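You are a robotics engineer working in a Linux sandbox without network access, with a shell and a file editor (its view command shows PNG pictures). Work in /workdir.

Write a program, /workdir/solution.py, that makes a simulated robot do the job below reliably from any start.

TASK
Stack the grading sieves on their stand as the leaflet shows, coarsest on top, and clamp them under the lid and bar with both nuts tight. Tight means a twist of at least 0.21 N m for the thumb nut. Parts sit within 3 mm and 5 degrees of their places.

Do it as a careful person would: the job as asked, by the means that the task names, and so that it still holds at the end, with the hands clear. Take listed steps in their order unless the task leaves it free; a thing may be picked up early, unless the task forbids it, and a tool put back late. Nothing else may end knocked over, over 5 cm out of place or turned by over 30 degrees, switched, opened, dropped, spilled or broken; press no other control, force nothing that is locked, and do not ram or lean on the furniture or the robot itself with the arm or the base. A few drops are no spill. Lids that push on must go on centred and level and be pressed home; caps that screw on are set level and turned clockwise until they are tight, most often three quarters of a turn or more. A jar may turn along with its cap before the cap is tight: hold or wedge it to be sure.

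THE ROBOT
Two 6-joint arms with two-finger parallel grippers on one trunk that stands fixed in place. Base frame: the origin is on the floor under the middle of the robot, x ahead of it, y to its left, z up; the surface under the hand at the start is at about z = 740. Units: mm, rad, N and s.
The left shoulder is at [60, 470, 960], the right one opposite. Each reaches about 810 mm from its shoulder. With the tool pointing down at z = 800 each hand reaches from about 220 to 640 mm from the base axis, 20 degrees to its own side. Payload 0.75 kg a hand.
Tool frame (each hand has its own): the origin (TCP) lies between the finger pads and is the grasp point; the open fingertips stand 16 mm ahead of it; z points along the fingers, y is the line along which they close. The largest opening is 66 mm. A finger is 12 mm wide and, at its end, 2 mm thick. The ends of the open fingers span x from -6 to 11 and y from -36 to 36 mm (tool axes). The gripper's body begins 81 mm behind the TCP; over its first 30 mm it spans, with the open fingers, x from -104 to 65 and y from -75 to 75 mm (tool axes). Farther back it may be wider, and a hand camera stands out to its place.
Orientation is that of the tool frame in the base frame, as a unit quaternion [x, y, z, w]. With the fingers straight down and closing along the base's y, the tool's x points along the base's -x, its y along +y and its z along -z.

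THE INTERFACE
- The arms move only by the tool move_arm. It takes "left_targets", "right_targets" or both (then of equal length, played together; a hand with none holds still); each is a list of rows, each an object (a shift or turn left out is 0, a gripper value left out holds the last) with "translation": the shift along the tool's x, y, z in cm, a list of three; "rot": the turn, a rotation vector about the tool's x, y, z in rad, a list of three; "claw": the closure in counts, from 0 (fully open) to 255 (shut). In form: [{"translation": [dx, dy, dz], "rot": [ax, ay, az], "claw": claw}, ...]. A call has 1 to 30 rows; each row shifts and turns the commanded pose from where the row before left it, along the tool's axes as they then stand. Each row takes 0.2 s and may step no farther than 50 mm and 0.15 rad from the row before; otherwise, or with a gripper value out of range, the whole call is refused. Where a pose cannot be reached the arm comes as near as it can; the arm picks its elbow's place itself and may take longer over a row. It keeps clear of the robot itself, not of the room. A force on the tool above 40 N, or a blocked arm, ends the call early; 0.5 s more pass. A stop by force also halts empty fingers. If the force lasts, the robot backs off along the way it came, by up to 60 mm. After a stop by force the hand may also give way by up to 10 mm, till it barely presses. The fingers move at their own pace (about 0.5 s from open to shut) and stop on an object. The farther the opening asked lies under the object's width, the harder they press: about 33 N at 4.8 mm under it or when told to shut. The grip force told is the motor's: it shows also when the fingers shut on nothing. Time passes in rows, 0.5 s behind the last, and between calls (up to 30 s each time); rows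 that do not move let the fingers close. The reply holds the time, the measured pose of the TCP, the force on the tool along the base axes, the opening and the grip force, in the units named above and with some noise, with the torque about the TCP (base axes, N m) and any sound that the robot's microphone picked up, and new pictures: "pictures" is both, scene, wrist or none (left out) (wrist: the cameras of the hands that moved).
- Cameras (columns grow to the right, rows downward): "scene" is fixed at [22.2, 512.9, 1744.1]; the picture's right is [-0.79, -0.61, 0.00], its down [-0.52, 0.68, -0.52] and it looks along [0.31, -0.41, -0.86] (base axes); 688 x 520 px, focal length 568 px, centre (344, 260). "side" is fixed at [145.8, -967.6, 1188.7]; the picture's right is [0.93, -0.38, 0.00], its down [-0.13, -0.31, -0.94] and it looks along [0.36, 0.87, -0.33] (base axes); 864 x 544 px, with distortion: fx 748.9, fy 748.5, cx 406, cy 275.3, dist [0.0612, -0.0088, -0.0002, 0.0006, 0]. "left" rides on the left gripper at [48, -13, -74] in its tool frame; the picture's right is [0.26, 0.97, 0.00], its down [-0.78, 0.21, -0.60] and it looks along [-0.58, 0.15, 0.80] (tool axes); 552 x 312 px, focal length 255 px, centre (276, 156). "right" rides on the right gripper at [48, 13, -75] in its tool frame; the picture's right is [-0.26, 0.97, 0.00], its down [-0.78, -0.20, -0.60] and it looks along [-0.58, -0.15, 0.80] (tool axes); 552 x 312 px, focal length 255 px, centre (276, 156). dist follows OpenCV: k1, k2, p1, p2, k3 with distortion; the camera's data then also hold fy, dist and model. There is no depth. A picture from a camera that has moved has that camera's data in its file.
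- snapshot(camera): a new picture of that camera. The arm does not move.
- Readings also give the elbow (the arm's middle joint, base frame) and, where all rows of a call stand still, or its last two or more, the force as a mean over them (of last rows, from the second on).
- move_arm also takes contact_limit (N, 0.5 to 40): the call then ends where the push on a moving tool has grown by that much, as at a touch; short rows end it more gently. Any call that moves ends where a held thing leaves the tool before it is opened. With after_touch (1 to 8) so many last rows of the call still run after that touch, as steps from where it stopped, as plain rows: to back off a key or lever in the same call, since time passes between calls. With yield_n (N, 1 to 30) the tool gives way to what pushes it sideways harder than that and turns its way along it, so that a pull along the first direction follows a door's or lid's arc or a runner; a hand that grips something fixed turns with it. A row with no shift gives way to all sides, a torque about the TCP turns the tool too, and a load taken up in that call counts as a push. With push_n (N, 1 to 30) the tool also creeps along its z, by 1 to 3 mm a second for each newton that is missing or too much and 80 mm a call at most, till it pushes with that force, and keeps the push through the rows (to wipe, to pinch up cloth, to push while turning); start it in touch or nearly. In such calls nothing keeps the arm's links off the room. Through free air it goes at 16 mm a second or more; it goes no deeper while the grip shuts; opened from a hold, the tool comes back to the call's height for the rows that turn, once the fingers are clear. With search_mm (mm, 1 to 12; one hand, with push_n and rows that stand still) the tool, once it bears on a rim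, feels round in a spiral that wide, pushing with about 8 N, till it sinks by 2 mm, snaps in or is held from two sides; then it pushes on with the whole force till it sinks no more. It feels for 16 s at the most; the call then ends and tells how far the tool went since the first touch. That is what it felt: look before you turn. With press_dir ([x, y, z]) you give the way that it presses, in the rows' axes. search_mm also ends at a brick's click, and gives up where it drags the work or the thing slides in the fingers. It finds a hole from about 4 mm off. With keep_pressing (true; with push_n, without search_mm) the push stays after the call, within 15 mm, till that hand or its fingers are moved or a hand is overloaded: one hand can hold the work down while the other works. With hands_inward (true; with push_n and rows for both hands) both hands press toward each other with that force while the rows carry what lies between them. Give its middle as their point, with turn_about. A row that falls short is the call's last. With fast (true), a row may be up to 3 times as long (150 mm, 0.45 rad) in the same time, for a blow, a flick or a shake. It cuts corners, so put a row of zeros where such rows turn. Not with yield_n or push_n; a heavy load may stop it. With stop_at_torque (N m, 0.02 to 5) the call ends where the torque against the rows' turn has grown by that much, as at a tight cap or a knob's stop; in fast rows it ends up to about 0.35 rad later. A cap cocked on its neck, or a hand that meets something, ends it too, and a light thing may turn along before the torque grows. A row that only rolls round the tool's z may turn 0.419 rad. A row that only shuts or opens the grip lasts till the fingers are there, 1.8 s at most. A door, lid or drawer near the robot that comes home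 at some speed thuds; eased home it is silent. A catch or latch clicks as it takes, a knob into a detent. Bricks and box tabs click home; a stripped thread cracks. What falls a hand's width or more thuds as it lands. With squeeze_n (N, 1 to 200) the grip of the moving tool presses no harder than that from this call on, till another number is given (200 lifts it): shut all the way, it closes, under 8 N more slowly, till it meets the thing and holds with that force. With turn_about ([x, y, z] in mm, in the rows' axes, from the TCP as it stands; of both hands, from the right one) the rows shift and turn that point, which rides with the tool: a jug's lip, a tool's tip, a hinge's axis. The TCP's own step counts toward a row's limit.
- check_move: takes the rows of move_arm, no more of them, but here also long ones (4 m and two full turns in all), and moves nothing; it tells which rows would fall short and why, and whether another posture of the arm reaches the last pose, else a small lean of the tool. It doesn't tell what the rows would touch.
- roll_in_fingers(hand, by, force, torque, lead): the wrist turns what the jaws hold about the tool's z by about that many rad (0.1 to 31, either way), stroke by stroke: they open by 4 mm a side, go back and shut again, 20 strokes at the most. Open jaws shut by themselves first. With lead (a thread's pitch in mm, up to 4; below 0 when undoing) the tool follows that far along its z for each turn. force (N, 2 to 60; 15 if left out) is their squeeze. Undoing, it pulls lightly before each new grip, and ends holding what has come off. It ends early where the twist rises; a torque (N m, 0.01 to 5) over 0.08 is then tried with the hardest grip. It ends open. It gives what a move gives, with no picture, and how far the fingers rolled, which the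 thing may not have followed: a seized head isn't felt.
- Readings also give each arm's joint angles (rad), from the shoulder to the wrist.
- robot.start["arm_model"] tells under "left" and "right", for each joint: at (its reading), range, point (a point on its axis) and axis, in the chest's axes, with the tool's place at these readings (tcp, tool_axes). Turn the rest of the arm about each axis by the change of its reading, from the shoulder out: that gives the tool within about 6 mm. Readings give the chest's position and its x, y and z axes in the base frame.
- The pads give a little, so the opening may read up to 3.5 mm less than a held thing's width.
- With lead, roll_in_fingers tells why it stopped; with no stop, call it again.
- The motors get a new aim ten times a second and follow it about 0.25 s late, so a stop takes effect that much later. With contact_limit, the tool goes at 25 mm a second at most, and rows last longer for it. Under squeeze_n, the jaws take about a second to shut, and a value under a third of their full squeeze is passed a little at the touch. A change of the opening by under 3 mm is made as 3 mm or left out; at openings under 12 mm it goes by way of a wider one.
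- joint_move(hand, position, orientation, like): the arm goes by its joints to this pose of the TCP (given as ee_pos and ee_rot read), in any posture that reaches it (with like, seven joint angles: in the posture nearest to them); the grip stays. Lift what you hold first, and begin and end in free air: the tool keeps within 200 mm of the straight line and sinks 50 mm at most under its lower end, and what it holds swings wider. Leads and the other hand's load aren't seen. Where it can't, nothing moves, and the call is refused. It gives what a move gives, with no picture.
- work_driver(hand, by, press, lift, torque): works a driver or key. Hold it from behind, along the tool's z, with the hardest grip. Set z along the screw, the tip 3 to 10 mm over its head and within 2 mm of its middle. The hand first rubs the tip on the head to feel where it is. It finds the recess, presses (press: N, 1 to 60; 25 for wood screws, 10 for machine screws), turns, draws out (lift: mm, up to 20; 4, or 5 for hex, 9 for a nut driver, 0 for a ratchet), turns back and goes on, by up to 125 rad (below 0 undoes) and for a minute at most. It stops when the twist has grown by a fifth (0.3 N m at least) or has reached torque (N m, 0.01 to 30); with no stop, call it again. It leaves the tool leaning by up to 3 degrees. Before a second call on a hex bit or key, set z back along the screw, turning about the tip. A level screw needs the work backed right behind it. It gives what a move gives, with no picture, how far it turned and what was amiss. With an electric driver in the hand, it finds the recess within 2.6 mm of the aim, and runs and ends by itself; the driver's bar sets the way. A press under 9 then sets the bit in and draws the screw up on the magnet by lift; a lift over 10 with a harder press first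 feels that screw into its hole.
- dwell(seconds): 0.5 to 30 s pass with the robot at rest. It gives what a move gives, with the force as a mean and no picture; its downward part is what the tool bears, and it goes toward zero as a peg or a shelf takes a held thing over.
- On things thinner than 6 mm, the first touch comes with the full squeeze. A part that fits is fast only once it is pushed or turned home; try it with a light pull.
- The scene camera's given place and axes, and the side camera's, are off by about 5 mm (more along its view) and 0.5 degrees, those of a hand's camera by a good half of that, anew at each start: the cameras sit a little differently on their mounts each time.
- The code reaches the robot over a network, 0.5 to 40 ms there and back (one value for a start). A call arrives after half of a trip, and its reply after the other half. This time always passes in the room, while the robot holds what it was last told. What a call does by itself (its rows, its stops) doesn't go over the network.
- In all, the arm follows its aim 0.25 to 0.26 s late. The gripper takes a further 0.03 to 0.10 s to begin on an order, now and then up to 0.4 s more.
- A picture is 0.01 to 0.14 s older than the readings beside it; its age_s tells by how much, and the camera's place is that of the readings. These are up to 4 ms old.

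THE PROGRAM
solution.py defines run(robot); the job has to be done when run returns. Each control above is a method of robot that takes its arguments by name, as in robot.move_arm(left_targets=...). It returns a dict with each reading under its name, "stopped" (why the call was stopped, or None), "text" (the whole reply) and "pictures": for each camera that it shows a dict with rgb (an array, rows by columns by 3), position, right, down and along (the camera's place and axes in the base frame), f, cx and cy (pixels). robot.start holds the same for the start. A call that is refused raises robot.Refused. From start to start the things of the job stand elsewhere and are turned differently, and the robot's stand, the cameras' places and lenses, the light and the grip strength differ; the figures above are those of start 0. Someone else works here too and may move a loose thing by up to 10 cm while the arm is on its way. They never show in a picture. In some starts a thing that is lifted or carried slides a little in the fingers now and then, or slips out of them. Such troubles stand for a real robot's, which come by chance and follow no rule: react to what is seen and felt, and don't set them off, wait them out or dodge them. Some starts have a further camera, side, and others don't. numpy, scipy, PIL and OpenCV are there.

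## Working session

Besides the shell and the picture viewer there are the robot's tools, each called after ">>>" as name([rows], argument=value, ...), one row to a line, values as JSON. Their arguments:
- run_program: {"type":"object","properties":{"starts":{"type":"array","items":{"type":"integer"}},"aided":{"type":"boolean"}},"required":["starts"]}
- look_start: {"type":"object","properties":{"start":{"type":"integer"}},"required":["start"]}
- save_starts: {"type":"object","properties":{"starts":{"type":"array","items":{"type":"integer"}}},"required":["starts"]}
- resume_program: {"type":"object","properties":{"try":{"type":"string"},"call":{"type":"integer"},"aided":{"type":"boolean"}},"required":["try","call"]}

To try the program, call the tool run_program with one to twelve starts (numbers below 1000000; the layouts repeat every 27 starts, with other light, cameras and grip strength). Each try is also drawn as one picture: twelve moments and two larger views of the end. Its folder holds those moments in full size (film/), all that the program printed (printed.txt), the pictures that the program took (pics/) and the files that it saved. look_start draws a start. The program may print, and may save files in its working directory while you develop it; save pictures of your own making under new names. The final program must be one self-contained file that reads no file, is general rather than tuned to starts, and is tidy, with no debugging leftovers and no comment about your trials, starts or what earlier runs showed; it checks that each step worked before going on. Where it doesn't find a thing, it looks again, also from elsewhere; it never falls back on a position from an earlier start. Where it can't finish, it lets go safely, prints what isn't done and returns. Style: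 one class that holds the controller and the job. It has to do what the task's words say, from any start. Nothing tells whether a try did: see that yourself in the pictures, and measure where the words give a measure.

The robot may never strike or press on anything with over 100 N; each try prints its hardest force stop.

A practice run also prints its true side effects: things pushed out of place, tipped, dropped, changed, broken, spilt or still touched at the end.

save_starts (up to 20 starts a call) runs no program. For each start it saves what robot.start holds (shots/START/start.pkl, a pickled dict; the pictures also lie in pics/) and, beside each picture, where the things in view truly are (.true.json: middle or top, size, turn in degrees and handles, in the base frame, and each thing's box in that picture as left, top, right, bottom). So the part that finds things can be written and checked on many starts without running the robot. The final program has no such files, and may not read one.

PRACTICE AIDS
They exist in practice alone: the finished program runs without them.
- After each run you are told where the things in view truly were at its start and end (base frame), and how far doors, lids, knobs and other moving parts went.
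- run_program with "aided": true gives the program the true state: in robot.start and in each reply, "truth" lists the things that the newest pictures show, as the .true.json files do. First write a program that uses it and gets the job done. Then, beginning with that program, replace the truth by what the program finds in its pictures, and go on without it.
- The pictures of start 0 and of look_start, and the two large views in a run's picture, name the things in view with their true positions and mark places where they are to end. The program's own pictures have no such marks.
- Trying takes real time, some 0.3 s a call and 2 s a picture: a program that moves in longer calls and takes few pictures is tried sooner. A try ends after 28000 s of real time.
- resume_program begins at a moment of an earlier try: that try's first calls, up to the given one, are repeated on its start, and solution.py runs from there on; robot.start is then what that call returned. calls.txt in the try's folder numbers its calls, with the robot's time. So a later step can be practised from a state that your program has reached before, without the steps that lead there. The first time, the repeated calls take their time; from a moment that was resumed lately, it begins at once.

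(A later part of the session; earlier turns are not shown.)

```bash
cd /workdir; sed -n 800,1190p job.py
```

```text
    def likeliest_move(edges, spread):
        """The move of a part, out of many tried, that lays most of its outline on edges."""
        random = np.random.default_rng(0)
        score = edges.score / (0.6 * edges.score.max(1, keepdims=True) + 0.6)
        moves, scatter = np.zeros((1, 6)), 1.3
        for blur in np.geomspace(max(edges.steps[-1] / 6, 1.2), 0.8, 4):
            moves = moves[random.integers(len(moves), size=1500)] + scatter * random.normal(size=(1500, 6))
            field = (score[:, None] * np.exp(-0.5 * ((edges.steps[:, None] - edges.steps) / blur) ** 2)).max(2)
            index = np.rint(2 * (edges.rows @ spread @ moves.T - edges.steps[0])).astype(int) + 1
            value = np.take_along_axis(np.pad(field, ((0, 0), (1, 1))), index.clip(0, len(edges.steps) + 1), 1).sum(0)
            moves, scatter = moves[np.argsort(0.4 * (moves ** 2).sum(1) - value)[:25]], scatter * 0.42
        return spread @ moves[0]

    def fit(self, view, part, guess, spread):
        """Fit a part's outline to a view. spread: the shifts and turns from the guess that are still likely."""
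        spread, offset = np.diag(spread) if np.ndim(spread) == 1 else spread, MIDDLE[part.kind] * UP
        prior = np.linalg.inv(spread @ spread.T)
        middle, axes, moved = guess.place + guess.axes @ offset, guess.axes, np.zeros(6)
        widest = np.clip(3 * abs(spread[:3]).max() * view.focal / np.linalg.norm(middle - view.eye), 5, 32)
        for stage, window in enumerate((widest, widest / 2 + 2, 3.0, 2.5)):
            edges = self.edges(view, part, middle - axes @ offset, axes, window)
            if edges is None or edges.score.any(1).sum() < 12:
                return None
            if stage < 2:
                step = self.likeliest_move(edges, spread / (1 + stage))
            else:
                found = edges.score.any(1)
                pick = (edges.score * np.exp(-0.5 * (edges.steps / window) ** 2))[found].argmax(1)
                miss, rows = edges.miss[found, pick], edges.rows[found]
                step, scale = np.zeros(6), window * 0.3
                for _ in range(6):
                    weight = 1 / (1 + ((miss - rows @ step) / scale) ** 2) ** 2 / scale ** 2
                    information = rows.T @ (rows * weight[:, None]) + prior
                    step = np.linalg.solve(information, rows.T @ (weight * miss) - prior @ moved)
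            middle, axes, moved = middle + step[:3], from_vector(step[3:]) @ axes, moved + step
        good = (abs(miss - rows @ step) < 1.0).sum()
        return SimpleNamespace(place=middle - axes @ offset, axes=axes, middle=middle, doubt=np.linalg.inv(information),
                               match=good / len(found), share=good / edges.total, view=view)

    # ----- calibration -----

    def remember(self, part, fit):
        """Keep where a hand's camera saw a resting part, as evidence for the calibration."""
        view = fit.view
        ray = view.axes.T @ (fit.middle - view.eye)
        doubt = view.axes.T @ fit.doubt[:3, :3] @ view.axes * 2 + np.outer(ray, ray) * 0.008 ** 2
        doubt += np.eye(3) * (0.5 ** 2 + ray @ ray * 0.002 ** 2)
        self.sightings.append(SimpleNamespace(view=SimpleNamespace(arm=view.arm, joints=view.joints), ray=ray,
                                              whiten=np.linalg.cholesky(np.linalg.inv(doubt)).T, mark=part.mark))

    def calibrate(self):
        """Find the joints' zero errors and the cameras' seats that make all the sightings agree."""
        marks = list({id(s.mark): s.mark for s in self.sightings}.values())
        column = {id(mark): 24 + 3 * k for k, mark in enumerate(marks)}
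        spread = np.tile(np.r_[np.array([1.5, 1.5, 2, 3, 3, 3]) * DEG, [2.0] * 3, [0.3 * DEG] * 3], 2)
        for softness in (30, 10, 4, 2.5, 2.5):
            size = 24 + 3 * len(marks)
            normal, right = np.zeros((size, size)), np.zeros(size)
            normal[:24, :24] = np.diag(spread ** -2)
            right[:24] = -np.concatenate([arm.error for arm in self.arms]) * spread ** -2
            for mark in marks:
                k = column[id(mark)]
                sure = np.array([100.0, 100.0, mark.doubt]) ** -2
                sure[2] /= 1 + ((mark.height - mark.point[2]) / mark.doubt / softness) ** 2
                normal[k:k + 3, k:k + 3] += np.diag(sure)
                right[k + 2] += sure[2] * (mark.height - mark.point[2])
            for sighting in self.sightings:
                view, arm, point = sighting.view, sighting.view.arm, sighting.mark.point
                self.aim_view(view)
                whiten = sighting.whiten @ view.axes.T
                miss = whiten @ (point - view.eye - view.axes @ sighting.ray)
                rows = whiten @ np.hstack([jacobian(arm, view.joints + arm.error[:6], point)[:3], view.tool,
                                           np.cross(view.tool.T, point - view.eye).T, -np.eye(3)])
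                weight = 1 / (1 + miss @ miss / softness ** 2)
                index = np.r_[12 * self.arms.index(arm) + np.arange(12), column[id(sighting.mark)] + np.arange(3)]
                normal[np.ix_(index, index)] += weight * rows.T @ rows
                right[index] += weight * rows.T @ miss
            step = np.linalg.solve(normal, right)
            for k, arm in enumerate(self.arms):
                arm.error = arm.error + step[12 * k:12 * k + 12]
            for mark in marks:
                mark.point = mark.point + step[column[id(mark)]:][:3]

    # ----- knowing where things are -----

    def sight(self, view, part, guess, spread=(5, 5, 4, 0.08, 0.08, 0.06), least=0.3):
        """A fit that is good enough to trust, with at least this share of the outline seen, or None."""
        spins = turn(2, np.array([0, 15, 30] if part.kind == 'nut' else [0]) * DEG)
        fits = [self.fit(view, part, SimpleNamespace(place=guess.place, axes=guess.axes @ spin), spread) for spin in spins]
        fit = max(filter(None, fits), key=lambda fit: fit.share, default=None)
        if fit is None or fit.match < 0.4 or fit.share < least:
            return None
        if part.kind not in ('bar', 'stand', 'studs'):
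            fit.axes = swung(guess.axes, fit.axes[:, 2])
        if part.kind in ('pan', 'lid') and least >= 0.3:
            knob, disc = (np.median(sample(view.rgb, self.project(view, fit.place + ring[:, 0] @ fit.axes.T)[0]))
                          for ring in (circle(8, KNOB_TOP - 3), circle(32, LID_TOP)))
            if (knob < 0.55 * disc) != (part.kind == 'lid'):
                return None
        return fit

    def sight_lying(self, view, part, guess, least=0.2):
        """A fit of a resting part: lying flat, unless it clearly does not."""
        place = guess.place + MIDDLE[part.kind] * (guess.axes[:, 2] - UP)
        flat, loose = SimpleNamespace(place=place, axes=swung(guess.axes, UP)), not self.on_stand(place)
        if loose:
            place[2] = self.surface(place) + (BAR_LIFT if part.kind == 'bar' else 0)
        fits = [self.sight(view, part, flat, (5, 5, 2, 0.004, 0.004, 0.1), least=least),
                self.sight(view, part, guess, (5, 5, 4, 0.15, 0.15, 0.1), least=least)]
        if part.kind == 'nut' and loose and not any(fit and fit.match > 0.72 for fit in fits):
            fits += [self.sight(view, part, pose, (4, 4, 2, 0.15, 0.15, 0.15), least=0.5) for pose in tumbles(flat)]
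        fit = max(filter(None, fits), key=lambda fit: fit.share * (1.12 if fit is fits[0] else 1), default=None)
        if fit and part.kind == 'nut':
            fit.axes = swung(guess.axes, fit.axes[:, 2])
        return fit

    def best_sight(self, views, part, guesses, spread, least):
        fits = [self.sight(view, part, guess, spread, least) for view in views for guess in guesses]
        return max(filter(None, fits), key=lambda fit: fit.share * fit.match, default=None)

    def hunt(self, views, part, reach, least=0.25):
        """The best fit of an upright part within this reach of where it was, or None."""
        steps = np.arange(-reach, reach + 1, 20)
        yaws = np.arange(-1 - reach // 40, 2 + reach // 40) * 0.17 if part.kind == 'stand' else [0]
        guesses = [SimpleNamespace(place=part.place + [x, y, 0], axes=turn(2, yaw) @ part.axes)
                   for x in steps for y in steps for yaw in yaws]
        return self.best_sight(views, part, guesses, (7, 7, 2, 0.005, 0.005, 0.06), least)

    def locate(self, part, views, near=None):
        """Search the views for a part that lies on the table; True if it was found."""
        best, most = [], 0.3 if part.kind == 'nut' else 0.0
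        for guess in self.candidates(part, views, near):
            spread = (6, 6, 4, 0.1, 0.1, 0.08) if part.kind != 'stand' else (6, 6, 2, 0.01, 0.01, 0.08)
            if part.kind == 'nut' and near is not None:
                fits = [fit for fit in (self.sight_lying(view, part, guess, 0.3) for view in views) if fit]
            else:
                fits = [fit for fit in (self.sight(view, part, guess, spread) for view in views) if fit]
            evidence = guess.score * max((fit.share * fit.match for fit in fits), default=0)
            if evidence > most:
                best, most = fits, evidence
        if best:
            self.accept(part, best, anew=True)
        return bool(best)

    def accept(self, part, fits, anew=False):
        """Take a part's pose from its surest fit, and let the hands' fits count toward the calibration."""
        fit = min(fits, key=lambda fit: np.trace(fit.doubt[:3, :3]) + (0 if fit.view.arm else 100))
        if anew or part.mark is None or apart(fit.middle, part.mark.point) > 8:
            part.mark = SimpleNamespace(point=fit.middle, height=fit.middle[2], doubt=50.0)
        part.place, part.axes = fit.place, fit.axes
        self.rest_mark(part)
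        for fit in fits:
            if fit.view.arm:
                self.remember(part, fit)

    def rest_mark(self, part):
        """Tell the calibration how high a part must lie, where that is known."""
        reach = {'nut': NUT_RADIUS, 'bar': 0, 'stand': 0}.get(part.kind, RADIUS - 3)
        low, high = self.surface(part.place, -0.3 * reach), self.surface(part.place, reach)
        rest = (low + high) / 2 + (BAR_LIFT if part.kind == 'bar' else 0)
        if abs(part.place[2] - rest) < 12 and tilt(part.axes) < 0.3:
            part.mark.height = rest + MIDDLE[part.kind]
            part.mark.doubt = 1.0 if low == high and self.room else 4.0

    def sweep(self, arm):
        """Views of the table from all over an arm's side."""
        self.take_turn(arm)
        views = []
        for pose in SURVEY:
            self.travel(arm, self.posture(arm, *pose))
            views.append(self.look(arm))
        return views

    def survey(self):
        """Calibrate the arms on the sieves, then find everything and map the room."""
        for arm in self.arms:
            self.move(arm, [self.lifted(arm, self.joints(arm), 1035), self.posture(arm, 15, 250, 1040)])
            arm.parked = True
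        views = [view for arm in self.arms for view in self.sweep(arm)]
        self.understand(views, [self.overlook()])

    def understand(self, views, fixed):
        for part in self.layers[1:7]:
            fits = [self.sight(view, part, guess, (8, 8, 12, 0.08, 0.08, 0.01)) for view in views
                    if (view.label == LABELS.index(part.name)).sum() > 150 for guess in self.candidates(part, [view])[:1]]
            fits = [fit for fit in fits if fit]
            if fits:
                point = np.median([fit.middle for fit in fits], 0)
                part.mark = SimpleNamespace(point=point, height=BOARD - 1 + MIDDLE['sieve'], doubt=3.0)
                for fit in fits:
                    self.remember(part, fit)
        for _ in range(2):
            self.calibrate()
            self.sightings = []
            for view in views:
                self.aim_view(view)
            for part in [self.stand] + self.parts:
                part.place = None
            for part in [self.stand] + self.parts:
                self.locate(part, views) or self.locate(part, fixed)
            self.map_room(views + fixed)
        self.calibrate()
        for part in self.things():
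            part.place = part.mark.point - MIDDLE[part.kind] * part.axes[:, 2]

    # ----- the room -----

    def map_room(self, views):
        """Work out the table top, the boards on it, and the height of what stands there besides the parts."""
        (table, board), seen = self.plan_view(views, (TABLE + BOARD) / 2, [['table'], ['board']])
        cells = np.dstack([GRID_X, GRID_Y])
        bare = table + board > 0.5
        tops = patches(table > 0.6, 60000)
        if not tops:
            raise RuntimeError('the table is not in view')
        inside = -prism_gap(cells, bounds(np.any(tops, 0)))[..., 0]
        boards = [bounds(patch) for patch in patches((board > 0.5) & (inside > 0), 15000)]
        on_board = -prism_gap(cells, boards).min(-1, initial=999)
        known = prism_gap(cells, [footprint(part) for part in self.things()]).min(-1) < 25
        strange = ndimage.binary_opening((seen > 0) & ~bare & ~known & (inside > 10), iterations=6)
        # The leaflet rises from its front edge; so may anything else that hides the table.
        depth = np.zeros(GRID_X.shape)
        for row in range(1, len(depth)):
            depth[row] = (depth[row - 1] + CELL) * strange[row]
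        front = GRID_X[inside > 0].min()
        self.room = SimpleNamespace(
            inside=inside, on_board=on_board, taken=strange | (seen == 0),
            bare=np.minimum(np.minimum(inside + OVERHANG, -on_board), ndimage.distance_transform_edt(~strange) * CELL),
            height=ndimage.maximum_filter(np.where(strange, TABLE + np.minimum(1.7 * depth + 10, 270), 0), 11),
            walls=np.where(GRID_X > front + 150, inside, inside[int((front + 150 - GRID_X[0, 0]) / CELL)]))
        bar = self.layers[-1]
        if bar.place is not None:
            self.room.taken |= prism_gap(cells, footprint(bar))[..., 0] < 10

    def surface(self, place, radius=0.0):
        if self.room is None:
            return (TABLE + BOARD) / 2
        return BOARD if at_cells(self.room.on_board, place) > -radius else TABLE

    def things(self):
        """All that rests at a known place."""
        return [part for part in [self.stand] + self.parts
                if part.place is not None and not (self.held and self.held.part is part)]

    def posts(self, stand=None):
        stand = stand or self.stand
        return [stand.place + side * POST * stand.axes[:, 0] for side in (1, -1)]

    def on_stand(self, place):
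        return self.stand.place is not None and prism_gap(place, footprint(self.stand))[0] < 0

    def obstacles(self, but=()):
        prisms = [footprint(part) for part in self.things() if not any(part is other for other in but)]
        if self.stand.place is not None:
            prisms += [prism(post, TABLE + top, radius) for post in self.posts() for top, radius in ((COLLAR, 7), (STUD, 4))]
        return prisms

    def gaps(self, arm, joints, prisms, width, carried=None):
        """For each row of joint angles, the gap between the arm, with what it carries, and each obstacle."""
        balls = hand_balls(arm, width)
        if carried:
            load = part_balls(carried.part)
            balls = np.vstack([balls, np.column_stack([carried.place + load[:, :3] @ carried.axes.T, load[:, 3]])])
        tcp, tool, pivots, _ = links(arm, np.atleast_2d(joints))
        points = tcp[:, None] + balls[:, :3] @ tool.transpose(0, 2, 1)
        forearm = pivots[3][:, None] + np.linspace(0.2, 1, 5)[:, None] * (pivots[2] - pivots[3])[:, None]
        points, radii = np.hstack([points, forearm]), np.r_[balls[:, 3], [35] * 5]
        prisms = np.array(prisms + [prism((0, 0), CART[2], 0, CART)])
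        beside, above = prism_gap(points, prisms), points[..., 2:] - prisms[:, 2]
        gaps = np.hypot(np.maximum(beside, 0), np.maximum(above, 0)) + np.minimum(np.maximum(beside, above), 0)
        ground = points[..., 2] - BOARD
        ground[:, :4] += 25
        gaps = [gaps, ground]
        if self.room:
            gaps += [points[..., 2] - at_cells(self.room.height, points), at_cells(self.room.walls, points) - 10]
        return (np.dstack(gaps) - radii[:, None]).min(1)

    # ----- planning -----

    @staticmethod
    def lifted(arm, joints, height, back=0):
        """The same tool axes at least this high, drawn in toward the shoulder by back, or as near to that as suits the arm."""
        place, axes = forward(arm, joints)
        inward = unit((arm.shoulder - place) * [1, 1, 0])
        place = place + max(height - place[2], 0) * UP
        options = (inverse(arm, place + (back + more) * inward, axes) for more in np.r_[0:161:20, -20:-241:-20])
        return next((option for option in options if option is not None and option[1] > -0.45 and option[2] > 0.5), joints)

    def travel(self, arm, goal):
        """Go to these joint angles by the shortest of a few ways that keeps well clear of everything, and a load over the table."""
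        if goal is None:
            raise RuntimeError(f'the {arm.name} arm cannot reach that far')
        self.resume(arm)
        unseen = prism((0, 0), TABLE + STUD if self.stand.place is None else BOARD + RIM, 2000)
        start, prisms = self.joints(arm), self.obstacles() + [unseen]
        carried = self.held if self.held and self.held.arm is arm else None
        ways = [[goal]]
        for height in (850, 910, 1030, 1070):
            for back in (0, 90, 180) + ((45, -45, -90) if carried else ()):
                first, last = ([self.lifted(arm, end, height, b) for b in (0, back)] for end in (start, goal))
                ways += [first + last[::-1] + [goal], [first[1], last[1], goal]]
        rated = []
        for way in ways:
            joints = np.vstack([np.linspace(a, b, int(abs(b - a).max() / 0.05) + 2) for a, b in zip([start] + way, way)])
            gaps = self.gaps(arm, joints, prisms, self.opening(arm), carried)
            tcps, tools = forward(arm, joints)
            steps = np.r_[0, np.linalg.norm(np.diff(tcps, axis=0), axis=1)]
            run = np.c_[steps.cumsum()]
            brink = (60 - at_cells(self.room.inside, tcps + tools @ carried.place)).clip(0, 80) if carried else 0 * steps
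            wanted = np.minimum(np.minimum(gaps[0] + 0.2 * run, gaps[-1] + 0.2 * (run[-1] - run)), 32)
            blocked = (gaps < np.minimum(gaps[0], gaps[-1]).clip(None, 0) - 3).any()
            rated.append((blocked, steps @ (1 + brink / 15) + 60 * (wanted - gaps).max(), way))
        blocked, _, way = min(rated, key=lambda rating: rating[:2])
        if blocked:
            raise RuntimeError(f'the {arm.name} arm has no clear way')
        if not self.move(arm, way, 28.0 if carried else 42.0):
            raise RuntimeError(f'the {arm.name} arm met something on its way')

    def go(self, arm, place, axes):
        self.travel(arm, inverse(arm, place, axes))

    def strain(self, arm, place, axes, prisms, width, least_pitch=0.2):
        """How awkward a tool pose is for the arm; infinite where it cannot be taken safely."""
        joints = inverse(arm, place, axes)
        if joints is None or (abs(joints - MIDWAY) > SWING - 0.07).any():
            return np.inf
        if joints[2] < 0.55 or abs(joints[3]) > 1.3 or joints[4] < least_pitch:
            return np.inf
        gap = self.gaps(arm, joints, prisms, width).min()
        stretch, straight = max(0.0, 0.9 - joints[2]), max(0.0, 0.45 - abs(joints[4]))
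        twist = max(0.0, abs(joints[5]) - 2.0) + max(0.0, abs(joints[3]) - 0.8)
        return np.inf if gap < 3 else 15 * stretch ** 2 + 6 * straight + 2 * twist + max(0.0, 20 - gap) / 8

    @staticmethod
    def pad(arm, part):
        """The point of a part that lies between the pads: a sieve's wall, the bar beside the lid's knob."""
        return np.array({'lid': (0, 0, KNOB_TOP - 5.5), 'bar': (-16, 0, 9.5), 'nut': (0, 0, 11.5)}.get(
            part.kind, (0, arm.sign * 47.6, RIM - 7)))

    def grip_pose(self, arm, part, place, axes, lean):
        """The tool's pose when it holds a part that has this pose."""
        tool = axes @ pointing(0, lean)
        return place + axes @ self.pad(arm, part) - 8 * tool[:, 2], tool

    def scrape(self, part, place, axes, tcp, tool):
        """By how much the fingertips come too near the table or a board in gripping a part at this pose."""
        half, lowest = OPENING[part.kind] / 2 + 2, (place + hull(part) @ axes.T)[:, 2].min()
        tips = tcp + np.array([(x, y, 16) for x in (-6, 6) for y in (-half, -half / 2, half / 2, half)]) @ tool.T
        floor = min((self.surface(place, margin) for margin in (-12, 12)), key=lambda height: abs(height - lowest))
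        ground = np.where(at_cells(self.room.on_board, tips) > -5, BOARD, TABLE) + min(lowest - floor, 4)
        return max((ground + 3.5 - tips[:, 2]).max(), 0)

    def way_out(self, arm, place):
        """The level way clear of the stand for a hand at this place: between the posts, if it is below their tips."""
        inward, across = unit((arm.shoulder - place) * [1, 1, 0]), self.stand.axes[:, 1]
        if place[2] > TABLE + STUD + 25:
            return inward
        return across * np.sign(across @ (place - self.stand.place) + 20 * np.sign(across @ inward))

    def best_grip(self, arm, part, place, axes, lean, foreseen=()):
        """The least strain of holding a part at this pose and on the way there, with the part's axes for it."""
        stacked = self.on_stand(place)
        prisms = self.obstacles(but=[part] + [other for other in self.layers if other.seated and stacked]) + list(foreseen)
        spacing = 180 if part.kind == 'bar' or part.kind == 'lid' and stacked else 15
        rated = []
        for spun in axes @ turn(2, np.arange(0, 360, spacing) * DEG):
            tcp, tool = self.grip_pose(arm, part, place, spun, lean)
            over = tcp + (DEPTH[part.kind] + 30 if stacked else 50) * UP
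            before = over + 85 * self.way_out(arm, over) if stacked else tcp - 80 * tool[:, 2]
            scrape = self.scrape(part, place, spun, tcp, tool)
            strain, tcp = 1.5 * max(scrape - 3, 0) if scrape < 9 else np.inf, tcp + scrape * UP
            for point, weight in ((tcp, 1), (over, 0.7), (before, 0.3)):
                if np.isfinite(strain):
                    strain += weight * self.strain(arm, point, tool, prisms, OPENING[part.kind])
            rated.append((strain, spun))
        return min(rated, key=lambda rating: rating[0])

    def plan(self, part, place, axes, arms, steepest=np.inf):
        """The easiest way for one arm to take a part and set it at this pose without a new grip, or None."""
        plans = []
        for arm in arms:
            for lean in leans_for(part.axes)[abs(LEANS) < steepest]:
                taking, taken = self.best_grip(arm, part, part.place, part.axes, lean)
                if np.isfinite(taking):
                    setting, spun = self.best_grip(arm, part, place, axes, lean)
                    strain = taking + 1.5 * setting + lean_cost(lean)
                    plans.append(SimpleNamespace(arm=arm, lean=lean, taken=taken, axes=spun, strain=strain))
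        return min((plan for plan in plans if np.isfinite(plan.strain)), key=lambda plan: plan.strain, default=None)

    # ----- looking again -----
```

```bash
cd /workdir; sed -n 1190,1590p job.py
```

```text
    def look_at(self, arm, point, yaw=0.0):
        """A view of a point from over it, or from as near to that as the arm gets."""
        bearing, prisms = heading(point - arm.shoulder), self.obstacles()
        short = np.clip(0.45 * (1000 - point[2]), 20, 110)
        for reach in range(int(np.clip(apart(point, arm.shoulder) - short, 230, 500)), 200, -30):
            for height in (930, 1030) if point[2] < TABLE + 100 and self.stand.place is not None else (1030,):
                joints = inverse(arm, arm.shoulder * [1, 1, 0] + reach * level(bearing) + height * UP, pointing(bearing + yaw))
                if joints is not None and self.gaps(arm, joints, prisms, 66).min() > 25:
                    self.travel(arm, joints)
                    return self.look(arm)
        return self.look(arm)

    def nearest_arm(self, point):
        return min(self.arms, key=lambda arm: apart(point, arm.shoulder))

    def find(self, part):
        """Search for a part that is not where it was last seen: near there first, then everywhere."""
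        views, near, part.place, part.lost = [], part.place, None, False
        if near is not None:
            arm = self.nearest_arm(near)
            self.take_turn(arm)
            self.set_fingers(arm, 66)
            for yaw in (0, 0.7, -0.7):
                views.append(self.look_at(arm, near, yaw))
                if self.locate(part, views, near):
                    return
        for arm in self.arms:
            views += self.sweep(arm)
            if self.locate(part, views):
                return
        self.park(self.arms[1])
        if not self.locate(part, [self.overlook()]):
            raise RuntimeError(f'the {part.name} is nowhere to be seen')

    # ----- taking and setting down -----

    def enter(self, arm, place, axes):
        """Go to a pose, the last of the way sideways if it lies between the posts."""
        if self.on_stand(place) and place[2] < TABLE + STUD + 10:
            self.go(arm, place + 70 * self.way_out(arm, place), axes)
            if not self.slide(arm, place, axes):
                raise RuntimeError(f'the {arm.name} hand met something at the stand')
        else:
            self.go(arm, place, axes)

    def leave(self, arm):
        """Go out sideways from between the posts."""
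        tcp, tool = self.pose(arm)
        if self.on_stand(tcp) and tcp[2] < TABLE + STUD + 10:
            way = 70 * self.way_out(arm, tcp)
            self.slide(arm, tcp + (way if inverse(arm, tcp + way, tool) is not None else -way), tool, 20.0)

    def take(self, part, plan):
        """Come down on a part with two looks on the way, grip it and lift it clear."""
        arm = plan.arm
        self.take_turn(arm)
        self.set_fingers(arm, OPENING[part.kind])
        part.axes = plan.taken
        for back, approach in ((80, self.enter), (36, self.slide)):
            tcp, tool = self.grip_pose(arm, part, part.place, part.axes, plan.lean)
            approach(arm, tcp - back * tool[:, 2], tool)
            fit = self.sight_lying(self.look(arm), part, part)
            if fit is None:
                self.find(part)
                raise RuntimeError(f'the {part.name} was not at its place')
            part.place, part.axes = fit.place, fit.axes
            if fit.axes[:, 2] @ plan.taken[:, 2] < np.cos(0.3):
                raise RuntimeError(f'the {part.name} lies otherwise than it seemed')
        self.grasp(part, plan, 45)

    def grasp(self, part, plan, rise):
        arm = plan.arm
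        tcp, tool = self.grip_pose(arm, part, part.place, part.axes, plan.lean)
        tcp = tcp + self.scrape(part, part.place, part.axes, tcp, tool) * UP
        self.settle(arm, tcp - 26 * tool[:, 2], tool, 2.0, 5.0)
        if not self.slide(arm, tcp, tool):
            raise RuntimeError(f'the fingers met something at the {part.name}')
        self.poise(arm, tcp, tool, 1.5, 1.5)
        tcp, tool = self.pose(arm)
        if self.set_fingers(arm, 0) < GRIPPED[part.kind]:
            raise RuntimeError(f'the fingers missed the {part.name}')
        place, axes = tool.T @ (part.place - tcp), tool.T @ part.axes
        place[1] = -axes[1] @ self.pad(arm, part)
        self.held = SimpleNamespace(part=part, arm=arm, lean=plan.lean, place=place, axes=axes, seen=False)
        part.seated = False
        if rise:
            self.slide(arm, tcp + rise * UP, tool)
        self.check_hold()

    def held_pose(self):
        tcp, tool = self.pose(self.held.arm)
        return SimpleNamespace(place=tcp + tool @ self.held.place, axes=tool @ self.held.axes)

    def check_hold(self):
        """See how the part sits in the fingers: as before, unless it has clearly slid."""
        held, view = self.held, self.look(self.held.arm)
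        if self.opening(held.arm) < GRIPPED[held.part.kind]:
            self.lose()
        modes = np.kron(np.eye(2), view.tool)
        same = held.seen and self.sight(view, held.part, self.held_pose(), modes * (0.4, 0.3, 0.4, 0.006, 0.006, 0.004), 0.12)
        slid = self.sight(view, held.part, self.held_pose(), modes * (4, 1.2, 2.5, 0.03, 0.07, 0.03), 0.12)
        slid = slid or self.sight(view, held.part, self.held_pose(), modes * (7, 1.2, 5, 0.03, 0.25, 0.03), 0.12)
        fit = same if same and not (slid and slid.share > 1.15 * same.share) else slid
        held.seen = bool(fit)
        if fit:
            held.place, held.axes = view.tool.T @ (fit.place - view.tcp), view.tool.T @ fit.axes

    def lose(self):
        part, part.place, self.held = self.held.part, self.held_pose().place, None
        part.lost = True
        raise RuntimeError(f'the {part.name} slipped out of the fingers')

    def tool_for(self, place, axes):
        """The tool's pose that gives the held part this pose."""
        tool = axes @ self.held.axes.T
        return place - tool @ self.held.place, tool

    def align(self, place, axes, across=1.0, height=2.0):
        """Bring the held part's foot to this pose."""
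        yaw = 0.005 if self.held.part.kind == 'bar' else 0.03
        return self.settle(self.held.arm, *self.tool_for(place, axes), across, height, self.held.place, yaw)

    def back_off(self, arm):
        """Lift what the hand holds, or draw its empty fingers back."""
        self.resume(arm)
        tcp, tool = self.pose(arm)
        tcp = tcp + 35 * (UP if self.held else unit(UP - tool[:, 2]))
        self.slide(arm, tcp, tool)
        self.settle(arm, tcp, tool, 10.0, 8.0, yaw=0.1)

    def let_go(self):
        """Open the fingers and draw them back; gives a view of the part where it was left."""
        arm, part, pose = self.held.arm, self.held.part, self.held_pose()
        part.place, part.axes, self.held = pose.place, pose.axes, None
        self.set_fingers(arm, OPENING[part.kind])
        self.back_off(arm)
        return self.look(arm)

    def set_down(self, place, axes):
        """Lay the held part on a free spot."""
        arm, part = self.held.arm, self.held.part
        self.go(arm, *self.tool_for(place + 50 * UP, axes))
        self.check_hold()
        self.slide(arm, *self.tool_for(place + 6 * UP, axes))
        self.align(place + 5 * UP, axes, 4.0)
        self.slide(arm, *self.tool_for(place - 2 * UP, axes), 5.0)
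        fit = self.sight_lying(self.let_go(), part, part)
        if fit:
            part.place, part.axes = fit.place, fit.axes

    def free_spots(self, part, yaw, reaches, keep_out, count):
        """A few places where a part can lie flat, well apart and near these (arm, reach) pairs, and how cramped each is."""
        room = self.room
        radius, length = {'nut': (NUT_RADIUS + 8, 0), 'bar': (BAR[1], BAR[0] - BAR[1])}.get(part.kind, (RADIUS, 0))
        spots = np.dstack([GRID_X, GRID_Y, np.where(room.on_board > 0, BOARD, TABLE)])[::2, ::2].reshape(-1, 3)
        spine = spots[:, None] + np.outer(np.linspace(-length, length, 7), level(yaw))
        fits = (at_cells(room.on_board, spots) > 28) | (at_cells(room.on_board, spine).max(1) < -radius - 8)
        fits &= at_cells(ndimage.distance_transform_edt(~room.taken) * CELL, spine).min(1) > radius + 12
        fits &= (at_cells(room.inside, spine).min(1) > 30) & (apart(spots.T, reaches[0][0].shoulder) < FARTHEST)
        gaps = prism_gap(spine[fits], self.obstacles(but=[part])).min((1, 2))
        gaps = np.minimum(gaps, prism_gap(spine[fits], keep_out).min((1, 2), initial=99)) - radius
        spots, cramp = spots[fits][gaps > 8], (18 - gaps[gaps > 8]).clip(0) / 2
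        cramp += (radius + 12 - at_cells(room.inside, spots)).clip(0) / 10
        cost = sum((abs(apart(spots.T, arm.shoulder) - reach) - 50).clip(0) ** 2 for arm, reach in reaches)
        cost += 10 * apart(spots.T, part.place) + 3000 * cramp
        chosen = []
        while len(chosen) < count and np.isfinite(cost).any():
            chosen.append((spots[cost.argmin()], cramp[cost.argmin()]))
            cost[apart(spots.T, chosen[-1][0]) < 35] = np.inf
        return chosen

    def onward(self, arm, part, place, axes, foreseen=()):
        """The strain for this arm of taking a part from here, more so if it could not seat it with that grip."""
        return min(self.best_grip(arm, part, place, axes, lean, foreseen)[0] + lean_cost(lean) + 6 * (abs(lean) > STEEPEST[part.kind])
                   for lean in leans_for(axes))

    def ways_to_shift(self, part, toward, keep_out, count):
        """Ways to lay a part on a free spot, each with its cost; the other arm may at first hand it on inside keep_out."""
        for arm in self.arms:
            reaches = [(arm, np.clip(apart(part.place, arm.shoulder) - 90, 430, 620)), (toward, 430)]
            stays = [(keep_out, count, 0)]
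            if keep_out and arm is not toward and not part.relays:
                stays.append(((), count // 2, 5))
            for yaw, rise, axes in rests(part) if np.isfinite(self.onward(arm, part, part.place, part.axes)) else ():
                for foreseen, most, detour in stays:
                    for spot, cramp in self.free_spots(part, yaw, reaches, foreseen, most):
                        plan = apart(spot, part.place) > 20 and self.plan(part, spot + rise, axes, [arm])
                        if plan:
                            onward = min(self.onward(toward, part, spot + rise, plan.axes, foreseen), 50)
                            yield plan.strain + cramp + detour + onward + apart(spot, part.place) / 400, spot + rise, plan

    def shift(self, part, toward, keep_out=(), worth=np.inf):
        """Move a part to a free spot that is handy for this arm; False if no way costs less than it is worth."""
        for count in (8, 40):
            ways = self.ways_to_shift(part, toward, keep_out, count)
            cost, spot, plan = min(ways, key=lambda way: way[0], default=(np.inf, None, None))
            if cost < 20:
                break
        if cost < worth:
            self.take(part, plan)
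            self.set_down(spot, plan.axes)
            part.relays += 1
        return cost < worth

    def set_aside(self):
        """Lay the held part on a free spot that its present grip allows."""
        arm, part = self.held.arm, self.held.part
        reach = 430 + 200 * abs(wrap(self.held.lean, np.pi))
        options = [(*self.best_grip(arm, part, spot + rise, axes, self.held.lean), spot + rise, cramp)
                   for yaw, rise, axes in rests(part) for spot, cramp in self.free_spots(part, yaw, [(arm, reach)], (), 16)]
        strain, axes, spot, _ = min(options, key=lambda option: option[0] + option[3], default=(np.inf, None, None, 0))
        if not np.isfinite(strain):
            raise RuntimeError(f'there is no room to lay the {part.name} down')
        self.set_down(spot, axes)

    # ----- drawing the stand within reach -----

    def overreach(self, place, yaw):
        """How far the worse post lies beyond where an upright hand can turn its nut."""
        posts = [place + side * POST * turn(2, yaw)[..., 0] for side in (1, -1)]
        return np.max([np.min([apart(post.T, arm.shoulder).T for arm in self.arms], 0) for post in posts], 0) - NUT_REACH

    def awkwardness(self, place, yaw):
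        """The cost of leaving the stand at this pose: its posts barely in reach, its middle out of an arm's, or an overhang."""
        reaches = np.array([apart(place.T, arm.shoulder).T for arm in self.arms])
        beyond = (self.overreach(place, yaw) + 35).clip(0)
        cost = 0.25 * beyond ** 2 / (1 + beyond / 60) + 25 * (8 - self.margin(self.room.inside, place, yaw)).clip(0)
        return cost + (3 * (reaches - 590)).clip(0, 250).sum(0) + 3 * (reaches.min(0) - 580).clip(0)

    @staticmethod
    def margin(distances, place, yaw):
        """The least value of a plan view along the edge of the stand's base at this pose."""
        edge = place[..., None, :] + rectangle(BASE)[::3, 0] @ np.swapaxes(turn(2, yaw), -1, -2)
        return at_cells(distances, edge).min(-1)

    def pinch_pose(self, arm, post, skew, back=0.0):
        """The tool's pose for pinching a post low enough not to tip the stand."""
        bearing = heading(post - arm.shoulder) + skew
        return post * [1, 1, 0] + (TABLE + 76) * UP + (4 - back) * level(bearing), pointing(bearing, 63 * DEG)

    def pulls_after(self, last, least):
        """Every straight pull on either post that can follow another and keeps the base on the bare table."""
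        for side in (1, -1):
            out = side * level(last.yaws[-1])
            ways = turn(2, np.arange(-105, 106, 15) * DEG) @ out
            paths = last.places[-1] + POST * out + np.arange(0, 241, 12)[:, None, None] * ways
            places, yaws = towed(last.places[-1] - PIVOT * out, paths, side)
            free = np.logical_and.accumulate(self.margin(self.room.bare, places, yaws) > least)
            done, awkward = self.overreach(places, yaws) < -3, self.awkwardness(places, yaws)
            for step, way in np.argwhere(free):
                if step > 1:
                    effort = last.effort + 80 + 6 * step
                    yield SimpleNamespace(
                        side=side, path=paths[:step + 1, way], places=places[:step + 1, way], yaws=yaws[:step + 1, way],
                        before=last, effort=effort, done=done[step, way], cost=effort + awkward[step, way])

    def choose_pinch(self, pull):
        """Settle which arm makes a pull and from which side it comes; False if none can."""
        rated = []
        for arm in self.arms:
            for skew in np.array([0, 25, -25]) * DEG:
                strain = abs(skew)
                for step, back in ((0, 55), (0, 0), (len(pull.path) // 2, 0), (-1, 0), (-1, 55)):
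                    other = prism(2 * pull.places[step] - pull.path[step], TABLE + STUD, 20)
                    if np.isfinite(strain):
                        strain += self.strain(arm, *self.pinch_pose(arm, pull.path[step], skew, back), [other], 52, -1.5)
                rated.append((strain, arm, skew))
        strain, pull.arm, pull.skew = min(rated, key=lambda rating: rating[0])
        return strain < 12

    def plan_pulls(self):
        """The fewest and shortest pulls that bring both posts well within reach."""
        place, yaw = self.stand.place * [1, 1, 0], heading(self.stand.axes[:, 0])
        least = min(self.margin(self.room.bare, place, yaw) - 4, 8)
        beam = [SimpleNamespace(places=[place], yaws=[yaw], effort=0, before=None, cost=self.awkwardness(place, yaw))]
        best = beam[0] if self.overreach(place, yaw) < 0 else None
        for _ in range(4):
            pulls = sorted((pull for last in beam for pull in self.pulls_after(last, least)), key=lambda pull: pull.cost)
            beam, tried = [], set()
            for pull in pulls:
                better = pull.done and (best is None or pull.cost < best.cost)
                promising = len(beam) < 25 and (best is None or pull.effort < best.cost)
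                cell = (*pull.places[-1] // 20, pull.yaws[-1] // 0.25, pull.side, pull.done)
                if (better or promising) and cell not in tried and self.choose_pinch(pull):
                    best, beam = pull if better else best, beam + [pull]
                tried.add(cell)
        if best is None:
            raise RuntimeError('there is no room to draw the stand nearer')
        pulls = []
        while best.before:
            pulls, best = [best] + pulls, best.before
        return pulls

    def see_stand(self, arm):
        """Measure the stand's pose with this hand's camera."""
        self.take_turn(arm)
        self.set_fingers(arm, 66)
        view = self.look_at(arm, self.stand.place)
        fit = self.sight(view, self.stand, self.stand, (10, 10, 2, 0.005, 0.005, 0.12), 0.45) or self.hunt([view], self.stand, 40, 0.35)
        if fit:
            self.stand.place, self.stand.axes = fit.place, fit.axes
        else:
            self.find(self.stand)

    def pinched(self, arm):
        """Where the post stands that this hand pinches."""
        tcp, tool = self.pose(arm)
        return (tcp - 4 * level(heading(tool[:, 2]))) * [1, 1, 0]

    def pull(self, pull):
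        """Pinch a post and lead it along its path, aiming ahead by as much as the soft arm trails."""
        arm, post = pull.arm, self.posts()[pull.side < 0]
        self.set_fingers(arm, 52)
        self.go(arm, *self.pinch_pose(arm, post, pull.skew, 55))
        self.settle(arm, *self.pinch_pose(arm, post, pull.skew, 45), 4.0, 4.0)
        self.slide(arm, *self.pinch_pose(arm, post, pull.skew))
        self.settle(arm, *self.pinch_pose(arm, post, pull.skew), 3.0, 3.0)
        if self.set_fingers(arm, 0) > 3:
            lead, trail = np.zeros(3), [pull.path[0]]
            for post in [*pull.path[3:-1:3]] + [pull.path[-1]] * 4:
                moved = self.move(arm, [inverse(arm, *self.pinch_pose(arm, post + lead, pull.skew))], 10.0)
                trail += list(np.linspace(trail[-1], self.pinched(arm), 4)[1:])
                lead = lead + 0.8 * (post - trail[-1])
                lead = unit(lead) * min(np.linalg.norm(lead), 55)
                strained = np.linalg.norm(self.now[arm.name + '_ft_force']) > 30
                if not moved or strained or self.opening(arm) < 3 or apart(trail[-1], pull.path[-1]) < 5:
                    break
            self.relax(arm)
            places, yaws = towed(pull.places[0] - pull.side * PIVOT * level(pull.yaws[0]), trail, pull.side)
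            self.stand.place, self.stand.axes = places[-1] + TABLE * UP, turn(2, yaws[-1])
        self.set_fingers(arm, 52)
        self.slide(arm, *self.pinch_pose(arm, self.pose(arm)[0], pull.skew, 55))

    def stud_for(self, nut, place, yaw):
        """The side of the stud that a nut goes on, with the stand at this pose."""
        other = self.nuts[nut is self.nuts[0]]
        if other.seated:
            return -other.side
        pairs = [(part, k) for part, k in ((nut, 1), (other, -1)) if part.place is not None]
        return min((1, -1), key=lambda side: sum(
            apart(part.place, self.nearest_arm(place + k * side * POST * level(yaw)).shoulder) ** 2 for part, k in pairs))

    def seating_arm(self, part, place, yaw):
        """The arm that will most likely seat a part, with the stand at this pose."""
        if part.kind == 'nut':
            return self.nearest_arm(place + self.stud_for(part, place, yaw) * POST * level(yaw))
        arm = self.nearest_arm(part.place)
        return arm if apart(place, arm.shoulder) < 635 else self.nearest_arm(place)

    def make_way(self, pulls):
        """Move one part that is in the stand's way, or that the stand and its stack would cut off; False if there is none."""
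        place, yaw = (pulls[-1].places[-1], pulls[-1].yaws[-1]) if pulls else (self.stand.place, heading(self.stand.axes[:, 0]))
        swept = [prism(at, 0, 14, BASE, turned) for pull in pulls for at, turned in zip(pull.places, pull.yaws)]
        keep_out, moves = swept + tower(place, yaw), []
        for part in self.things()[1:]:
            arm = self.seating_arm(part, place, yaw)
            in_way = prism_gap(part.place + hull(part) @ part.axes.T, swept).min(initial=99) < 0
            across = arm is not self.nearest_arm(part.place) and apart(part.place, arm.shoulder) > 580
            hemmed = apart(part.place, place) < 230 and all(
                self.onward(other, part, part.place, part.axes, tower(place, yaw)) > 20 for other in self.arms)
            if in_way or hemmed and part.relays < 3 or pulls and across and part.kind in ('lid', 'bar', 'nut') and part.relays < 2:
                moves.append(((part.kind == 'nut', not in_way, part.place[0]), part, arm, in_way))
        for _, part, arm, in_way in sorted(moves, key=lambda move: move[0]):
            if self.shift(part, arm, keep_out, np.inf if in_way else 50):
                return True
        if any(move[3] for move in moves):
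            raise RuntimeError('a part cannot be moved out of the way of the stand')
        return False

    def draw_stand(self):
        """Clear the way, and draw the stand to where both nuts can be turned."""
        for _ in range(8):
            pulls = self.plan_pulls()
            for _ in range(20):
                if not self.make_way(pulls):
                    break
            else:
                raise RuntimeError('the way for the stand does not come clear')
            if not pulls:
                return
            before = self.stand.place
            self.see_stand(pulls[0].arm)
            if apart(before, self.stand.place) < 10:
                self.pull(pulls[0])
                self.see_stand(pulls[0].arm)
        if self.overreach(self.stand.place, heading(self.stand.axes[:, 0])) > 0:
            raise RuntimeError('the stand does not come within reach')

    # ----- stacking -----

    def support(self, part):
        """The top of the pile that a part is to go on; the bar and the nuts are carried by the stand's posts."""
        index = min([other is part for other in self.parts].index(True), len(self.layers) - 1)
        return self.layers[index - 1] if index else self.stand

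    def seat(self, part):
        """Where a part's foot belongs; for a nut, where the thread takes it."""
        under = self.stand if part.kind in ('bar', 'nut') else self.support(part)
        return under.place + STEP[part.kind] * UP + part.side * POST * under.axes[:, 0]
```

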